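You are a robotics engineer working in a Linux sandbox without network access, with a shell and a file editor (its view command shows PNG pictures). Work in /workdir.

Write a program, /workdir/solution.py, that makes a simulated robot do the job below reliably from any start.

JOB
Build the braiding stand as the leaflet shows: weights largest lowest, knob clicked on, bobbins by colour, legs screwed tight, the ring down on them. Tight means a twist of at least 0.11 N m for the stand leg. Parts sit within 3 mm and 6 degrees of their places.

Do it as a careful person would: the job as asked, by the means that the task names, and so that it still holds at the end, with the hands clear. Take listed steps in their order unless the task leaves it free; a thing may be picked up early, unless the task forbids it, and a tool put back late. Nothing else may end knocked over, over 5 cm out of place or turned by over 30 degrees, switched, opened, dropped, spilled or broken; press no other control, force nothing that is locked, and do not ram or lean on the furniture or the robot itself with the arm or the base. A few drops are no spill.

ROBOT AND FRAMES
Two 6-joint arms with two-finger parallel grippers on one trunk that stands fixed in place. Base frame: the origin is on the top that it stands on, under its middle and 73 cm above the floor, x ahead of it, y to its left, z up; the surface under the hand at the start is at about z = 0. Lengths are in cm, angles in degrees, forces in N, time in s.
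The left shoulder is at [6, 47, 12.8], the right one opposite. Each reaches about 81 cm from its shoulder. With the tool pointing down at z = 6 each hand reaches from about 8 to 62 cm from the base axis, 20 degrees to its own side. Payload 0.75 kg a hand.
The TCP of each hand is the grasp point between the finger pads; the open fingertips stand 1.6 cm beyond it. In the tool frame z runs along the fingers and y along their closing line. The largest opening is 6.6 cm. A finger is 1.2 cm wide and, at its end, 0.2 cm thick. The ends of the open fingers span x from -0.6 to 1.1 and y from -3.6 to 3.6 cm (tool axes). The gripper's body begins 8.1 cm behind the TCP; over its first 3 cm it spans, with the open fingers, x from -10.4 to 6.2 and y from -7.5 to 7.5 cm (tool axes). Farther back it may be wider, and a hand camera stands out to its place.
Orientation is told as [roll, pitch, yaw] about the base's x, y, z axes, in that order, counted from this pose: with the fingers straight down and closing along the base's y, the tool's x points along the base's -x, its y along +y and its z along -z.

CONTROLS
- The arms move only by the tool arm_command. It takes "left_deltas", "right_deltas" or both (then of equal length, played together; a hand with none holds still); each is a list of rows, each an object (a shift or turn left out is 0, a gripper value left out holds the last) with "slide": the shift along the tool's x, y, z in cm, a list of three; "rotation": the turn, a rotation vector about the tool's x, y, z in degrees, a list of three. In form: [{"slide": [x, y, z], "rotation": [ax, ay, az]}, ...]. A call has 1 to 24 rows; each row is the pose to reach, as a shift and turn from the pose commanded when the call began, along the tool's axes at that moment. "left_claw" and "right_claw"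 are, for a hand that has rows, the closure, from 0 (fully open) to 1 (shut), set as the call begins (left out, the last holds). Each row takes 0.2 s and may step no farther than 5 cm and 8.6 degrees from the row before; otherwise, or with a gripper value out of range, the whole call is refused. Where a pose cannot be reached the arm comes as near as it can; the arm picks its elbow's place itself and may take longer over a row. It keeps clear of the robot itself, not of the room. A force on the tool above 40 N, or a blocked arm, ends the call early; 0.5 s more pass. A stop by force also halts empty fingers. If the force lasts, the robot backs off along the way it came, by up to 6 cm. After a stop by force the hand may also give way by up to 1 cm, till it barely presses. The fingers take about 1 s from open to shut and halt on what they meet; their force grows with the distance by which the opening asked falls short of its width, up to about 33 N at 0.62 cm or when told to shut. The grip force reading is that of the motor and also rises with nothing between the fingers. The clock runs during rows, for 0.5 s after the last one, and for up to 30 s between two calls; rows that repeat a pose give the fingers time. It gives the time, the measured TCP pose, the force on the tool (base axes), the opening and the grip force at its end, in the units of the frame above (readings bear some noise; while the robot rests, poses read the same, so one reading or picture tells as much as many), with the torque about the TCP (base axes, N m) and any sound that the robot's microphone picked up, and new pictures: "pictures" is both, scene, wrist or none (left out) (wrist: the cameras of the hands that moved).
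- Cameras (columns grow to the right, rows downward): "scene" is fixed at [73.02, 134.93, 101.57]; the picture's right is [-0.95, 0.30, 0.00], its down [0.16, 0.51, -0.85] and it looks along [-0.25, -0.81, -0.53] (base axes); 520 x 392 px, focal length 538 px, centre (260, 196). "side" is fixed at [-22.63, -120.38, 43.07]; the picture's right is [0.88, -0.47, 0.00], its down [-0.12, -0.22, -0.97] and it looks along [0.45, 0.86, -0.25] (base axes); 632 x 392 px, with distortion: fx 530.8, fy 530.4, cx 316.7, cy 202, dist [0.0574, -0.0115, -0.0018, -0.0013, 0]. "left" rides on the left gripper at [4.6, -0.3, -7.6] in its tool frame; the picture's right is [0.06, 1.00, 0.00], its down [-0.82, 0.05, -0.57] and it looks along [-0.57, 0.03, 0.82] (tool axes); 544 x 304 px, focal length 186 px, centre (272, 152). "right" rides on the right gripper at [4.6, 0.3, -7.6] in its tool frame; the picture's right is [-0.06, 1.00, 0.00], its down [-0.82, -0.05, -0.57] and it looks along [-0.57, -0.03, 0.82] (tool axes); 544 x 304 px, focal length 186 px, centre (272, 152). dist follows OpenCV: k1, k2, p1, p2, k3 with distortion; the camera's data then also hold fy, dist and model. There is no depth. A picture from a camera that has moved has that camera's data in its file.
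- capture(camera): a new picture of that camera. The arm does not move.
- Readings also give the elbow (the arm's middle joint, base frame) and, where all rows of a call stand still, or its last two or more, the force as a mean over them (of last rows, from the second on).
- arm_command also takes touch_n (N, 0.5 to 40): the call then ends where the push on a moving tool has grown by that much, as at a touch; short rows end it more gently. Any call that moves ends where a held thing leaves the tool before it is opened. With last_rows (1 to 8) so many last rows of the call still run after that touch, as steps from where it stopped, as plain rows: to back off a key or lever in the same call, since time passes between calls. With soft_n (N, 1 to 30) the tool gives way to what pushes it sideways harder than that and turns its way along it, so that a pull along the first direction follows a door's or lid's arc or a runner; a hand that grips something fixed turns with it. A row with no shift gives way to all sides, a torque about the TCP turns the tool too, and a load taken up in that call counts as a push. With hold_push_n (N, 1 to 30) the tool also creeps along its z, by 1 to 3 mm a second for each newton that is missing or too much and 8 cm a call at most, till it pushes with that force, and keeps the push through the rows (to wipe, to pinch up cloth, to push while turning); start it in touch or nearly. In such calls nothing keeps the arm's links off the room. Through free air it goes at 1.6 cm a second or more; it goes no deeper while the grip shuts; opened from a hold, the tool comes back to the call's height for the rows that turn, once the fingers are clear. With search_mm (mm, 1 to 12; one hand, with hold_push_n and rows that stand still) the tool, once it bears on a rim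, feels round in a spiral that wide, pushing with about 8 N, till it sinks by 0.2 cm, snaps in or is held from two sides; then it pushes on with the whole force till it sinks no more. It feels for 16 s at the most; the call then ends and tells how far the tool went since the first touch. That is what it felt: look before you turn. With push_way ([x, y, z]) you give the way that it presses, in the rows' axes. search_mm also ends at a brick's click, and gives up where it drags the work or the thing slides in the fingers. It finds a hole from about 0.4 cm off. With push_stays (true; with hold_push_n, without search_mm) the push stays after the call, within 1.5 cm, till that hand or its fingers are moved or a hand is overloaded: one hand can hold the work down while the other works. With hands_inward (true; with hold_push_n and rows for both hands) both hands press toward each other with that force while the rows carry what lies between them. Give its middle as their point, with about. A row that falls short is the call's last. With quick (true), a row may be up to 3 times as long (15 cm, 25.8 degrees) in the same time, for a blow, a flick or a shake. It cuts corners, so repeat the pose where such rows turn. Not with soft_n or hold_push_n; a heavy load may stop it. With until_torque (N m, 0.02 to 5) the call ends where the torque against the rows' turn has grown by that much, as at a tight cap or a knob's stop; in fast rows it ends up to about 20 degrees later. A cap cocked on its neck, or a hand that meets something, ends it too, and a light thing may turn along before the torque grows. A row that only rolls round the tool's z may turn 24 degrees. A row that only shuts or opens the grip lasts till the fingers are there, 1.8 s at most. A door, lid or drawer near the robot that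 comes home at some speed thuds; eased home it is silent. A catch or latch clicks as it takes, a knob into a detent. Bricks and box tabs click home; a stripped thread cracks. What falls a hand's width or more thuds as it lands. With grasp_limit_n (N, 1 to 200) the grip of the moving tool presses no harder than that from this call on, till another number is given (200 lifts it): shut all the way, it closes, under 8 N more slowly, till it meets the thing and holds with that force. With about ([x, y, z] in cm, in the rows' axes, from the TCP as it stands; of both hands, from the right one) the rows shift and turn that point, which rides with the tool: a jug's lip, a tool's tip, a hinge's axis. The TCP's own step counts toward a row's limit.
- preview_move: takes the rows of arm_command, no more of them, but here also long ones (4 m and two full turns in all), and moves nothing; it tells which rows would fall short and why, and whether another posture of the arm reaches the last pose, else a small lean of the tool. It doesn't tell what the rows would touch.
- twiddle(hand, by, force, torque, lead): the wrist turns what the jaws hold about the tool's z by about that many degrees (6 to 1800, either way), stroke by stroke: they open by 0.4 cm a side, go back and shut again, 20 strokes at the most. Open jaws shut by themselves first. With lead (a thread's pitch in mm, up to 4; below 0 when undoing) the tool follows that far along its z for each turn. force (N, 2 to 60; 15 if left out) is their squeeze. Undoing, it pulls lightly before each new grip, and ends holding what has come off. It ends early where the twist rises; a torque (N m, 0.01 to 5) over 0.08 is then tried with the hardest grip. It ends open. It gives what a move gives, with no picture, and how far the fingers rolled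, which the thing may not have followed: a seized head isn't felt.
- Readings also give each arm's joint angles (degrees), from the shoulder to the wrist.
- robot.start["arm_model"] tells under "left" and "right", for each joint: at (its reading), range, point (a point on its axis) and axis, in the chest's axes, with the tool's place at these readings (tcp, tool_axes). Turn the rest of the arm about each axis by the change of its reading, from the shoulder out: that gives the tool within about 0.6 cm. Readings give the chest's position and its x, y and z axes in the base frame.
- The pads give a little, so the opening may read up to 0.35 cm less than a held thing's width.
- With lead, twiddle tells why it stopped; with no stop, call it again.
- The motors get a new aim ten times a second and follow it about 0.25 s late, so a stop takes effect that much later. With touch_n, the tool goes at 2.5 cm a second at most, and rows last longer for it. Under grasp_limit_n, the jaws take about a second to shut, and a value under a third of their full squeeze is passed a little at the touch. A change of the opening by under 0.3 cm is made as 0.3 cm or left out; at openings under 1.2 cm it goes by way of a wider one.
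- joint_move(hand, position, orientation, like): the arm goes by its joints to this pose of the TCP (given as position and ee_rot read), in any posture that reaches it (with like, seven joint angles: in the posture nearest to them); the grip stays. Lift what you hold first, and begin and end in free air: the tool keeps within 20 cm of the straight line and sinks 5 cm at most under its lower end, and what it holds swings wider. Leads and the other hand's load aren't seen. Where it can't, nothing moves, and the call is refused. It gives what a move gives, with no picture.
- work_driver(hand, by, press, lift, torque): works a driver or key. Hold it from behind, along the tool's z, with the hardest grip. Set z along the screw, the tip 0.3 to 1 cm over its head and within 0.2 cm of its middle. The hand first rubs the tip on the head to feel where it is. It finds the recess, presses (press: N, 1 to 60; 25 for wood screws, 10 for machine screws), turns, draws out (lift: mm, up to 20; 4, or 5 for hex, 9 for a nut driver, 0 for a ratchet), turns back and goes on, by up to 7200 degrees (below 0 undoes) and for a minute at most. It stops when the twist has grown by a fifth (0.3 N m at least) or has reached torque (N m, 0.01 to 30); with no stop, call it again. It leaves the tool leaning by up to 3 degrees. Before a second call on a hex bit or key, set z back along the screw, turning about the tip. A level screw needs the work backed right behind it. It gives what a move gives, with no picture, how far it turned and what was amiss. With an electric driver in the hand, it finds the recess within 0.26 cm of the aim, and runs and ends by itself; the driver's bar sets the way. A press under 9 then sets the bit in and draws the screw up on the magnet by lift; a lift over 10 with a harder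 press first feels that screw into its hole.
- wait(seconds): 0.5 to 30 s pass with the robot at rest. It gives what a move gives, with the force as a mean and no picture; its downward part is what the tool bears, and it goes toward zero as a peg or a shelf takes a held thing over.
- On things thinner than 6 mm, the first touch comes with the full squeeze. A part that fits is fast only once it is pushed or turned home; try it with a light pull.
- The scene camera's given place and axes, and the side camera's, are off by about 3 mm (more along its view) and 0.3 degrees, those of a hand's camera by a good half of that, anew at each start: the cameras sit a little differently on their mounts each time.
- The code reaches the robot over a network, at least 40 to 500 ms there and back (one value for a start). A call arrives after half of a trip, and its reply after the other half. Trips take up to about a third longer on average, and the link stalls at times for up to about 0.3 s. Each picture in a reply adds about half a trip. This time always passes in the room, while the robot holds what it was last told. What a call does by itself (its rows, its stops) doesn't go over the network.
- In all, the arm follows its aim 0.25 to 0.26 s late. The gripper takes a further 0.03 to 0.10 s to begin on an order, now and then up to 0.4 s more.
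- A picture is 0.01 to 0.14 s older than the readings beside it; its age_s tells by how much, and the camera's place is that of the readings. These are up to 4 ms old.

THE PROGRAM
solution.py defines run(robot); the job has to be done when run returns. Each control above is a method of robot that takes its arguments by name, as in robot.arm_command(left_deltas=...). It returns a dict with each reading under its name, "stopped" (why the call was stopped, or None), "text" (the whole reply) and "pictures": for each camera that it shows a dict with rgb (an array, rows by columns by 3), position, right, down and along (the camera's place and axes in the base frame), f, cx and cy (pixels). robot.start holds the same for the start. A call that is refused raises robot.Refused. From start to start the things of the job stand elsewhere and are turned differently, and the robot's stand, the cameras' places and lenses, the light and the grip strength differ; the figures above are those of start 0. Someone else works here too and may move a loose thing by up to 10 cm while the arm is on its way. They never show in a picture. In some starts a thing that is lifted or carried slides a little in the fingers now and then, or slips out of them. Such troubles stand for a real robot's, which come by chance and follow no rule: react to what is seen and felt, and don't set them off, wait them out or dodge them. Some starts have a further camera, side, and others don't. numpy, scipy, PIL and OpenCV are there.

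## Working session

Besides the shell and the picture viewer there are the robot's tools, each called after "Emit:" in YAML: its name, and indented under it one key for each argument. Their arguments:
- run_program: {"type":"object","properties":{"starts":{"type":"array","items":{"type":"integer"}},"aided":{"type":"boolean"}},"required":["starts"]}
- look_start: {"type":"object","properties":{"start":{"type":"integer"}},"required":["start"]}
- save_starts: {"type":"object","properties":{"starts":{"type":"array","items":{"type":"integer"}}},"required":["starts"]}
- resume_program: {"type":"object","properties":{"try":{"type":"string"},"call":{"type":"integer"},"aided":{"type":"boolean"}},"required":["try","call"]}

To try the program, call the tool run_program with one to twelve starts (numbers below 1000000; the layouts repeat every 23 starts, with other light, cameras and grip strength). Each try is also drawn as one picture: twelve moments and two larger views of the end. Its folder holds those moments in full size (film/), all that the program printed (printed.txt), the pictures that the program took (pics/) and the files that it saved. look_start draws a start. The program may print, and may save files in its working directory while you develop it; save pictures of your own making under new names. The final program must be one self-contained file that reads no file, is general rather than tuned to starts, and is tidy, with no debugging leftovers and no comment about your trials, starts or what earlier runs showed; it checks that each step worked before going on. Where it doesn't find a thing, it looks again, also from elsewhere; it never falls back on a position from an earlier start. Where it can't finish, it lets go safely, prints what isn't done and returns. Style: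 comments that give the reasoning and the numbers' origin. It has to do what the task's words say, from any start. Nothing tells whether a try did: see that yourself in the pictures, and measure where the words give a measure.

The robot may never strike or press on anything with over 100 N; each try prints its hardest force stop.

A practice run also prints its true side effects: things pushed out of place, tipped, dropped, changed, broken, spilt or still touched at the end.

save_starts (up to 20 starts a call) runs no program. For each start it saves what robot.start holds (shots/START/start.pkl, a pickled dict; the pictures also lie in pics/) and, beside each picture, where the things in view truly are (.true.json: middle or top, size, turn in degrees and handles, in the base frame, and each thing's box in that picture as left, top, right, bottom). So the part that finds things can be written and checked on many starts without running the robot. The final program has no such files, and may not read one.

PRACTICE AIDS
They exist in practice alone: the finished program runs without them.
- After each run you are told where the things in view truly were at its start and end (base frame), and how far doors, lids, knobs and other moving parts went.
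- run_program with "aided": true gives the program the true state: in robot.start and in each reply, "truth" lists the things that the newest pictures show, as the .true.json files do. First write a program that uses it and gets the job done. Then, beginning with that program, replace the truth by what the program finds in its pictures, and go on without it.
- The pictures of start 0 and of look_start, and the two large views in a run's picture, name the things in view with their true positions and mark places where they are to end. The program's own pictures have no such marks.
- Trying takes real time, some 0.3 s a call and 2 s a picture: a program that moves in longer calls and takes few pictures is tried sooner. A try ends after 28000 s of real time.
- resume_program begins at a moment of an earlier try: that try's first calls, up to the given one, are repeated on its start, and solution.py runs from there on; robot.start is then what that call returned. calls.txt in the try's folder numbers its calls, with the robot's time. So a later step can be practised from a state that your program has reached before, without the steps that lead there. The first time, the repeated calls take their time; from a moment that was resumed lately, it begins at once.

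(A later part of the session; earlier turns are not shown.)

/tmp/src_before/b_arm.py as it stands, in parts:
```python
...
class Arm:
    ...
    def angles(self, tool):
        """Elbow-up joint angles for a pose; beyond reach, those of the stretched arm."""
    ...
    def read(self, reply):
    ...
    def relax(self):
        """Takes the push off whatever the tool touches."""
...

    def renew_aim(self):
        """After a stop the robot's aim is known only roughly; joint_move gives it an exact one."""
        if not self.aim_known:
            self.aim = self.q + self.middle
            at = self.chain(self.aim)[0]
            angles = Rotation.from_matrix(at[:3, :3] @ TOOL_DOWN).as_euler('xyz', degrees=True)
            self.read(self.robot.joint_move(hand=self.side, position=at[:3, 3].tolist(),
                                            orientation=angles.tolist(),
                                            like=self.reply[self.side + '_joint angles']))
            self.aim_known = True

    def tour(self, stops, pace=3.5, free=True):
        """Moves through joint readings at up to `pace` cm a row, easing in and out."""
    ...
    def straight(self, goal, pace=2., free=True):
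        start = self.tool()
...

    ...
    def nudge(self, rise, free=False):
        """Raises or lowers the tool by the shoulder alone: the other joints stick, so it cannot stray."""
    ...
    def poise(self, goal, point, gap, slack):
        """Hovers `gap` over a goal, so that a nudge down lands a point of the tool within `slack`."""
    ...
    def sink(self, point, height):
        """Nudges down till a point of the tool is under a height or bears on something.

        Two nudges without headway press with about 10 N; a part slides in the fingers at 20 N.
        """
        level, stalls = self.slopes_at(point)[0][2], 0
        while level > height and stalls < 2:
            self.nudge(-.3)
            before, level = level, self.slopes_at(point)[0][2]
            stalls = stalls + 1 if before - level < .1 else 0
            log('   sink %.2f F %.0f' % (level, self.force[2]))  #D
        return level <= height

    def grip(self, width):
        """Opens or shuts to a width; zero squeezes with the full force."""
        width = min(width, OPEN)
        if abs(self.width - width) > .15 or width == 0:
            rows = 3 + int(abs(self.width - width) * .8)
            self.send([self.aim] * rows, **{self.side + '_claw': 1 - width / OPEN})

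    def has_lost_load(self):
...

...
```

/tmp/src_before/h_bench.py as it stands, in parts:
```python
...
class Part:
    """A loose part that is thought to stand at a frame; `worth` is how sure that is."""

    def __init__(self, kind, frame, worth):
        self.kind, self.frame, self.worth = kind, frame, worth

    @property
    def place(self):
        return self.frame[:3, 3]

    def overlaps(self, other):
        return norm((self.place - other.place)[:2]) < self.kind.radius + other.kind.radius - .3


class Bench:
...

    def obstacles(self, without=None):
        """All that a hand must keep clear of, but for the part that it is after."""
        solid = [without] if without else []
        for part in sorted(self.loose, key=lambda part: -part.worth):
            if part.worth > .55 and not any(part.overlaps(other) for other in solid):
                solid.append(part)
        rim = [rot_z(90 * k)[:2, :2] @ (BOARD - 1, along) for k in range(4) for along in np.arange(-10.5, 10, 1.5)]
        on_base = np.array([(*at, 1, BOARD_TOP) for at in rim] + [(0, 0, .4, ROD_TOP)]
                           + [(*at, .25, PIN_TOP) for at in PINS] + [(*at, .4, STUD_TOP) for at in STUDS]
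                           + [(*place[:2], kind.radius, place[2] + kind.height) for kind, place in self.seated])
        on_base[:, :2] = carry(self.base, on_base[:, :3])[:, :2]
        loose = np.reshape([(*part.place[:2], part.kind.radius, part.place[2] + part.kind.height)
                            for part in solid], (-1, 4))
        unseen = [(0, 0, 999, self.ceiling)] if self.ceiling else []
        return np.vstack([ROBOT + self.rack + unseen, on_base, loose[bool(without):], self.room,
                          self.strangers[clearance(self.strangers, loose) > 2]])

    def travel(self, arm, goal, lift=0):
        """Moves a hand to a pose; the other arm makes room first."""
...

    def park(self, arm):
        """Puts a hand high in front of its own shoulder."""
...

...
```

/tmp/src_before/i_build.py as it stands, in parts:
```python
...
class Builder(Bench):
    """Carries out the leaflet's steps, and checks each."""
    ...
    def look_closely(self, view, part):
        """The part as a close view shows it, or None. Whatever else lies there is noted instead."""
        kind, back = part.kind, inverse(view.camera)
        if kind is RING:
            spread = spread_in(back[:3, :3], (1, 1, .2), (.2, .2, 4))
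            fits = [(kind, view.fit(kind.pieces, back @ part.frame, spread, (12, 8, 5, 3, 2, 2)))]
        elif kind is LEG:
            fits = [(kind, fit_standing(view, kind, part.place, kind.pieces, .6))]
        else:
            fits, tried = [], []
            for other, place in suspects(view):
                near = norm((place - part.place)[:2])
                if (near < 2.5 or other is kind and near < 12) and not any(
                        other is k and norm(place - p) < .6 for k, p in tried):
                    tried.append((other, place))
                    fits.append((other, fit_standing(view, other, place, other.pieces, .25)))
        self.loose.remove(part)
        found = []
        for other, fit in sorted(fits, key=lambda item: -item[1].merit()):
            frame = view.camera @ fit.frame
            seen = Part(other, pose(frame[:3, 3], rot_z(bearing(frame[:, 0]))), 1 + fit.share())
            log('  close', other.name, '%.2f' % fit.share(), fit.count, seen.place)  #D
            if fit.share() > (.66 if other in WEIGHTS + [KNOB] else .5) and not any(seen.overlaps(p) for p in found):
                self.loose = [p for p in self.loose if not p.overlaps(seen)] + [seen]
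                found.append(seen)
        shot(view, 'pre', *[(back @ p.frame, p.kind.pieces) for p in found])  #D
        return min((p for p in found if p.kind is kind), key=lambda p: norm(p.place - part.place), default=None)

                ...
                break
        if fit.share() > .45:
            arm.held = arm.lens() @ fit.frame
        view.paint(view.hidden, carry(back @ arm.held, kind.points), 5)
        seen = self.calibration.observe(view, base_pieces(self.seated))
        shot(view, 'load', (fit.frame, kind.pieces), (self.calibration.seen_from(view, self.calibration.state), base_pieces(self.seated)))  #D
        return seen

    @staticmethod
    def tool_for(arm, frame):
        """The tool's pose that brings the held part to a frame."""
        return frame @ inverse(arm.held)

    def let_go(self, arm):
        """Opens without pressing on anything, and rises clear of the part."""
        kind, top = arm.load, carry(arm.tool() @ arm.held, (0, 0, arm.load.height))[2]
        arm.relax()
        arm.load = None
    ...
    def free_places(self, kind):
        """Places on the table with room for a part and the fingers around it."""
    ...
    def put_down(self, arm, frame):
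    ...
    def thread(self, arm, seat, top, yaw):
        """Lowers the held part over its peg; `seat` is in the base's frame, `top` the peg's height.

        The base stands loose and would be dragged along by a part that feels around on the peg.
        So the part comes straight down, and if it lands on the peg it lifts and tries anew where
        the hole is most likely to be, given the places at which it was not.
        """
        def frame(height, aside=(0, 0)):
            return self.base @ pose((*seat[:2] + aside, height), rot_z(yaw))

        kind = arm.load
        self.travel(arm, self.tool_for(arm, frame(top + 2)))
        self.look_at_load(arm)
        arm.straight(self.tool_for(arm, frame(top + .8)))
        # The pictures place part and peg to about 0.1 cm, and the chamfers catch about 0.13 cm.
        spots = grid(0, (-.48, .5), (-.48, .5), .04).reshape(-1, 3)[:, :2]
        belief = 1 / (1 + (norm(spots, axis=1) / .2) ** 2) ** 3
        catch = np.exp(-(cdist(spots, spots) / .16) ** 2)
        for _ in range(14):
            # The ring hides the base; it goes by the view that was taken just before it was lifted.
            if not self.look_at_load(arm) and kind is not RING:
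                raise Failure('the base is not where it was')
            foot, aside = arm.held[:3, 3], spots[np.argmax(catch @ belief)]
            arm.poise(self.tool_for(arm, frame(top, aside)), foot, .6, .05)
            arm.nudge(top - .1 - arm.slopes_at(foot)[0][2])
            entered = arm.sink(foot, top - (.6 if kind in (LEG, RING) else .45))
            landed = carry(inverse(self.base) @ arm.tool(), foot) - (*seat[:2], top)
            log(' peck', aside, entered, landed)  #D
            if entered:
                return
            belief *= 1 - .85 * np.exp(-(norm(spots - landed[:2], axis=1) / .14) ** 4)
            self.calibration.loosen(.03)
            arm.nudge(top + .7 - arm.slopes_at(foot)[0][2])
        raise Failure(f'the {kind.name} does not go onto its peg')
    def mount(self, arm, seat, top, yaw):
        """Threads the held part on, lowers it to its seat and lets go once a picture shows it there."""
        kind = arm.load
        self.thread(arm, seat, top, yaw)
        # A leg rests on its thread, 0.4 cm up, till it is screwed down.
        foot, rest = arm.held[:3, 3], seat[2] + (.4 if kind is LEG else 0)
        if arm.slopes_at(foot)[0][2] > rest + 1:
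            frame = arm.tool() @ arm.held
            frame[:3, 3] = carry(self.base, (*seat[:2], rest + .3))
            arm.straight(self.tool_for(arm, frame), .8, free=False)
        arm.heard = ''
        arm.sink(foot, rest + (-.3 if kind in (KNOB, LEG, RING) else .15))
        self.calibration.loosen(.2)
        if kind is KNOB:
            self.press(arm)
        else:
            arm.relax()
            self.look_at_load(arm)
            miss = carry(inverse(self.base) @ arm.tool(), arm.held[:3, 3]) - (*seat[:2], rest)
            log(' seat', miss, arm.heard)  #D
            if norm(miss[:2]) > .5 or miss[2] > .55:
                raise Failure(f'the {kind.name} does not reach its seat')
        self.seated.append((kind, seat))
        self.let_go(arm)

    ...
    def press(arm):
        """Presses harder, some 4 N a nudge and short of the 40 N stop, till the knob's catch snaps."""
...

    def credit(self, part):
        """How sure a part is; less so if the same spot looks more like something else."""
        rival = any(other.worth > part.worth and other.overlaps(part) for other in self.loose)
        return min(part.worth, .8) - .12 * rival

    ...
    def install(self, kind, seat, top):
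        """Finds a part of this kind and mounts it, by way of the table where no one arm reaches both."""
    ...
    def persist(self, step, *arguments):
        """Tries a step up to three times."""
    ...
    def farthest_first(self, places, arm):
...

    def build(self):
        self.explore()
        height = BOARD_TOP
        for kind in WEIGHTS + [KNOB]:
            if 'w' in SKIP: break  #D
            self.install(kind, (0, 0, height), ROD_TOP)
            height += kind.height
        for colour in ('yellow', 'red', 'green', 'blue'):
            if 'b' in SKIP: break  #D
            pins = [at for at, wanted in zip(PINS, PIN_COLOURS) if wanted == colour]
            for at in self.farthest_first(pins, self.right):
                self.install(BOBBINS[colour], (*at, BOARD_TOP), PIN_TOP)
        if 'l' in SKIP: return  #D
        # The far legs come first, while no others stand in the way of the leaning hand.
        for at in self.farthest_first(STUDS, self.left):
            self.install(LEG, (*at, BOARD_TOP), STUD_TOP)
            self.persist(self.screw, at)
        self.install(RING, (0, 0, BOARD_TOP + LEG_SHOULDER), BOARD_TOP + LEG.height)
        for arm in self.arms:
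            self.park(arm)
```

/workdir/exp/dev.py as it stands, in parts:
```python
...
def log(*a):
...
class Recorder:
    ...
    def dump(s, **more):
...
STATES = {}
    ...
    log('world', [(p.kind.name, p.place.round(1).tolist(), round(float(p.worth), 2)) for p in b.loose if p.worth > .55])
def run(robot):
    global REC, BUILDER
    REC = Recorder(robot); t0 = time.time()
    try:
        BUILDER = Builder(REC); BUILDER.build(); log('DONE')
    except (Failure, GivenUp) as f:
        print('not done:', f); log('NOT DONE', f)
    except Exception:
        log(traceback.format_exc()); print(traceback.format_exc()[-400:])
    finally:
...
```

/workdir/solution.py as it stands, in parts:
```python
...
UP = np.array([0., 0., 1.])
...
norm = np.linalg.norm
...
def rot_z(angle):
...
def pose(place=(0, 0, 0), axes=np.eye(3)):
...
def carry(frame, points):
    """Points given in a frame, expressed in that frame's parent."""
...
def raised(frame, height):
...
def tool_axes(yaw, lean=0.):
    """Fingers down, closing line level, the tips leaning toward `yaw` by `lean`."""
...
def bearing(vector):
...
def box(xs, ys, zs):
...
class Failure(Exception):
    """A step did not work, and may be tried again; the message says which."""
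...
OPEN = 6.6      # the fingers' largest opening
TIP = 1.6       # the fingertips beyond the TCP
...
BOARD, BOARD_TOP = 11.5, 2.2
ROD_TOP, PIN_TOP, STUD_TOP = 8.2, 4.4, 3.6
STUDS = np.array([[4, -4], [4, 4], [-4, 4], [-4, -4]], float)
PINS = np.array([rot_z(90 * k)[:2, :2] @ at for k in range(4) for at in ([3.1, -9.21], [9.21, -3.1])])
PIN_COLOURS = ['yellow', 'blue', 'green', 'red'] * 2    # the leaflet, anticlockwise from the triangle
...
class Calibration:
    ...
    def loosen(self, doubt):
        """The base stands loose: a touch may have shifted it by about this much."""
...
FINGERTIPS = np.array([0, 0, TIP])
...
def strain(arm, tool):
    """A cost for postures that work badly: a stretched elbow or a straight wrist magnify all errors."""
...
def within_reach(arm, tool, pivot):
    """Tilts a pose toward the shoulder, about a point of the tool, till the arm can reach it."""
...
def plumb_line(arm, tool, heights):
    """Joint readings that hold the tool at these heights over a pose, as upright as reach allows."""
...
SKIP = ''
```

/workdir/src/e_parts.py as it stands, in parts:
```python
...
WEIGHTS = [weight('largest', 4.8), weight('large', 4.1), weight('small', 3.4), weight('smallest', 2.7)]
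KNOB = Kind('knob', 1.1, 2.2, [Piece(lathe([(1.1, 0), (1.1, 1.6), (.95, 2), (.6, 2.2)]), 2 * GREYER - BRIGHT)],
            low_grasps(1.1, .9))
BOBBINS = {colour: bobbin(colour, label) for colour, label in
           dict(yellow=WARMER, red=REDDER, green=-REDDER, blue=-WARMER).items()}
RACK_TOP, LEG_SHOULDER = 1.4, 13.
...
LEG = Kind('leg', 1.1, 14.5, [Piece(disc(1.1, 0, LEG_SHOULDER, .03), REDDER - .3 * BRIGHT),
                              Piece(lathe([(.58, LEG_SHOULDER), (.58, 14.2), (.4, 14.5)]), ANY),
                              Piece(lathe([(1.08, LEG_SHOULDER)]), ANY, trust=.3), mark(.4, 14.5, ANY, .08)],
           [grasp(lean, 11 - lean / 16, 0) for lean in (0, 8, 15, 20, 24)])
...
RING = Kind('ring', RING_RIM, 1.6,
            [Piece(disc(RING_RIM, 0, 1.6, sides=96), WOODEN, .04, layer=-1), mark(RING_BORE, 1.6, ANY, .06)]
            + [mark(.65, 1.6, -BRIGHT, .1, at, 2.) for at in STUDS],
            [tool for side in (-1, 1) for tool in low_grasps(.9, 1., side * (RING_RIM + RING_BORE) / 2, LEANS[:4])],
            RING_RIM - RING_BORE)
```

```bash
cd /workdir; python3 - <<'E'
def sub(p,a,b):
    s=open(p).read(); assert s.count(a)==1,(p,a,s.count(a)); open(p,'w').write(s.replace(a,b))
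B='/workdir/src/i_build.py'; A='/workdir/src/b_arm.py'; H='/workdir/src/h_bench.py'
sub(A,"before - level < .1 else","before - level < .12 else")
sub(A,'''            self.read(self.robot.joint_move(hand=self.side, position=at[:3, 3].tolist(),
                                            orientation=angles.tolist(),
                                            like=self.reply[self.side + '_joint angles']))
            self.aim_known = True
''','''            with suppress(self.robot.Refused):
                self.read(self.robot.joint_move(hand=self.side, position=at[:3, 3].tolist(),
                                                orientation=angles.tolist(),
                                                like=self.reply[self.side + '_joint angles']))
                self.aim_known = True
''')
sub(A,'''    def grip(self, width):''','''    def press(self, force):
        """Presses harder, some 4 N a nudge, till a catch snaps or the force is reached."""
        with suppress(Failure):     # the robot's own stop at 40 N may end it too
            for _ in range(8):
                if 'snap' not in self.heard and self.force[2] < force:
                    self.nudge(-.3)
                    log('   press', self.tool()[2, 3], self.force, self.heard)  #D

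    def grip(self, width):''')
s=open(B).read()
a=s.index("    @staticmethod\n    def press(arm)"); b=s.index("    def credit(self")
s=s[:a]+'''    def push(self, place, width, force):
        """Presses on a place with the fingertips so far apart; tells how far above it they stayed."""
        arm = self.working
        axes = tool_axes(bearing(place - arm.shoulder))
        tool = within_reach(arm, pose(place - TIP * axes[:, 2], axes), FINGERTIPS)
        self.travel(arm, raised(tool, 3))
        arm.grip(width)
        arm.straight(raised(tool, 1.2))
        arm.poise(tool, FINGERTIPS, 1, .1)
        arm.sink(FINGERTIPS, place[2] - 1)
        arm.press(force)
        arm.relax()
        height = carry(arm.tool(), box((-.6, .6), (0,), (TIP,)))[:, 2].min()
        arm.tour(plumb_line(arm, arm.tool(), (1, 2, 3)), 2.)
        self.calibration.loosen(.2)
        log(' push %.2f' % (height - place[2]), arm.heard)  #D
        return height - place[2]

    def click_knob(self):
        """A weak grip slides on the knob before the catch takes; then the shut fingertips press it."""
        if 'snap' not in self.working.heard:
            kind, seat = self.seated[-1]
            self.push(carry(self.base, seat + kind.height * UP), 0, 32)
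        if 'snap' not in self.working.heard:
            raise Failure('the knob was not heard to click')

    def settle_ring(self):
        """Presses on both sides of the bore: where the ring's middle is down, all of it is."""
        kind, seat = self.seated[-1]
        if self.push(carry(self.base, seat + kind.height * UP), OPEN, 14) > .3:
            raise Failure('the ring does not go down on the legs')

'''+s[b:]
open(B,'w').write(s)
sub(B,"            self.press(arm)\n","            arm.press(32)\n")
sub(B,"        arm.heard = ''\n        arm.sink(foot, rest","        arm.sink(foot, rest")
sub(B,"        kind = arm.load\n        self.thread(arm, seat, top, yaw)","        kind, arm.heard = arm.load, ''\n        self.thread(arm, seat, top, yaw)")
sub(B,"top - (.6 if kind in (LEG, RING) else .45))","top - .7)")
sub(B,'''                near = norm((place - part.place)[:2])
                if (near < 2.5 or other is kind and near < 12) and not any(''','''                near = norm((place - part.place)[:2])
                if (near < 2.5 and other in self.missing or other is kind and near < 12) and not any(''')
sub(H,'''    def obstacles(self, without=None):''','''    @property
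    def missing(self):
        return KIT[len(self.seated):]

    def obstacles(self, without=None):''')
s=open(B).read()
a=s.index("    def build(self)")
s=s[:a]+'''    def check(self, step):
        """A last press that is not borne out is reported, but is no reason to leave the rest undone."""
        try:
            self.persist(step)
        except GivenUp as trouble:
            print('Not done:', trouble)

    def build(self):
        self.persist(self.explore)
        height = BOARD_TOP
        for kind in WEIGHTS + [KNOB]:
            if 'w' in SKIP: break  #D
            self.install(kind, (0, 0, height), ROD_TOP)
            height += kind.height
        self.check(self.click_knob)
        for colour, kind in BOBBINS.items():
            if 'b' in SKIP: break  #D
            pins = [at for at, wanted in zip(PINS, PIN_COLOURS) if wanted == colour]
            for at in self.farthest_first(pins, self.right):
                self.install(kind, (*at, BOARD_TOP), PIN_TOP)
        if 'l' in SKIP: return  #D
        # The far legs come first, while no others stand in the way of the leaning hand.
        for at in self.farthest_first(STUDS, self.left):
            self.install(LEG, (*at, BOARD_TOP), STUD_TOP)
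            self.persist(self.screw, at)
        self.install(RING, (0, 0, BOARD_TOP + LEG_SHOULDER), BOARD_TOP + LEG.height)
        self.check(self.settle_ring)

    def withdraw(self, arm):
        """Stands what the hand still holds on the nearest free spot in its reach, and parks it."""
        if arm.load and not arm.has_lost_load():
            frame = arm.tool() @ arm.held
            spots = [pose(at, rot_z(bearing(frame[:, 0]))) for at in self.free_places(arm.load)]
            costs = [norm(spot - frame) + 5 * strain(arm, self.tool_for(arm, spot)) for spot in spots]
            if spots:
                self.put_down(arm, spots[np.argmin(costs)])
        self.park(arm)


def run(robot):
    builder = Builder(robot)
    try:
        builder.build()
    except (Failure, GivenUp, robot.Refused) as trouble:
        print('Not done:', trouble)
        print('Not mounted:', ', '.join(kind.name for kind in builder.missing) or 'nothing')
    for arm in sorted(builder.arms, key=lambda arm: arm is not builder.working):
        with suppress(Failure, robot.Refused):
            builder.withdraw(arm)
'''
open(B,'w').write(s)
open('/workdir/src/e_parts.py','a').write('''
KIT = WEIGHTS + [KNOB] + [kind for kind in BOBBINS.values() for _ in range(2)] + [LEG] * 4 + [RING]     # in order

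''')
s=open('/workdir/exp/dev.py').read()
a=s.index("def run(robot)")
s=s[:a]+'''plain_run, plain_init, plain_print = run, Builder.__init__, print
def noted_init(s, robot):
    global BUILDER
    BUILDER = s; plain_init(s, robot)
Builder.__init__ = noted_init
def print(*a, **k):
    plain_print(*a, **k)
    if 'file' not in k: log('NOT DONE', *a)
def run(robot):
    global REC
    REC = Recorder(robot); t0 = time.time()
    try:
        plain_run(REC); log('DONE')
    except Exception:
        log(traceback.format_exc()); plain_print(traceback.format_exc()[-400:])
    finally:
        log('real %.0f cpu %.0f' % (time.time() - t0, time.process_time())); REC.dump(states=STATES)
'''
open('/workdir/exp/dev.py','w').write(s)
E
tail -12 src/e_parts.py; tools/mk.sh ''; cat > tools/lint.py <<'E'
import ast,sys,builtins
t=ast.parse(open(sys.argv[1]).read()); names=set(dir(builtins))
for n in ast.walk(t):
    if isinstance(n,(ast.FunctionDef,ast.ClassDef)): names.add(n.name)
    elif isinstance(n,ast.Name) and isinstance(n.ctx,ast.Store): names.add(n.id)
    elif isinstance(n,ast.arg): names.add(n.arg)
    elif isinstance(n,ast.alias): names.add((n.asname or n.name).split('.')[0])
    elif isinstance(n,ast.ExceptHandler) and n.name: names.add(n.name)
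used={n.id for n in ast.walk(t) if isinstance(n,ast.Name) and isinstance(n.ctx,ast.Load)}|{n.attr for n in ast.walk(t) if isinstance(n,ast.Attribute) and isinstance(n.ctx,ast.Load)}
print('undefined',{n.id for n in ast.walk(t) if isinstance(n,ast.Name) and n.id not in names})
print('unused',{n.name for n in ast.walk(t) if isinstance(n,(ast.FunctionDef,ast.ClassDef)) and n.name not in used}|{n.id for n in ast.walk(t) if isinstance(n,ast.Name) and isinstance(n.ctx,ast.Store) and n.id not in used}|{n.attr for n in ast.walk(t) if isinstance(n,ast.Attribute) and isinstance(n.ctx,ast.Store) and n.attr not in used})
E
python3 tools/lint.py solution.py; df -h /workdir | tail -1; du -sh runs/024_start10
```

```text
RING_RIM, RING_BORE = 8.05, 2.5
RING_HOLES = [2, 3, 4, 5]       # among its pieces
RING = Kind('ring', RING_RIM, 1.6,
            [Piece(disc(RING_RIM, 0, 1.6, sides=96), WOODEN, .04, layer=-1), mark(RING_BORE, 1.6, ANY, .06)]
            + [mark(.65, 1.6, -BRIGHT, .1, at, 2.) for at in STUDS],
            [tool for side in (-1, 1) for tool in low_grasps(.9, 1., side * (RING_RIM + RING_BORE) / 2, LEANS[:4])],
            RING_RIM - RING_BORE)



KIT = WEIGHTS + [KNOB] + [kind for kind in BOBBINS.values() for _ in range(2)] + [LEG] * 4 + [RING]     # in order

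undefined set()
unused {'__getattr__', '_'}
/dev/vda        252G  2.8G   79G   4% /
143M	runs/024_start10
```

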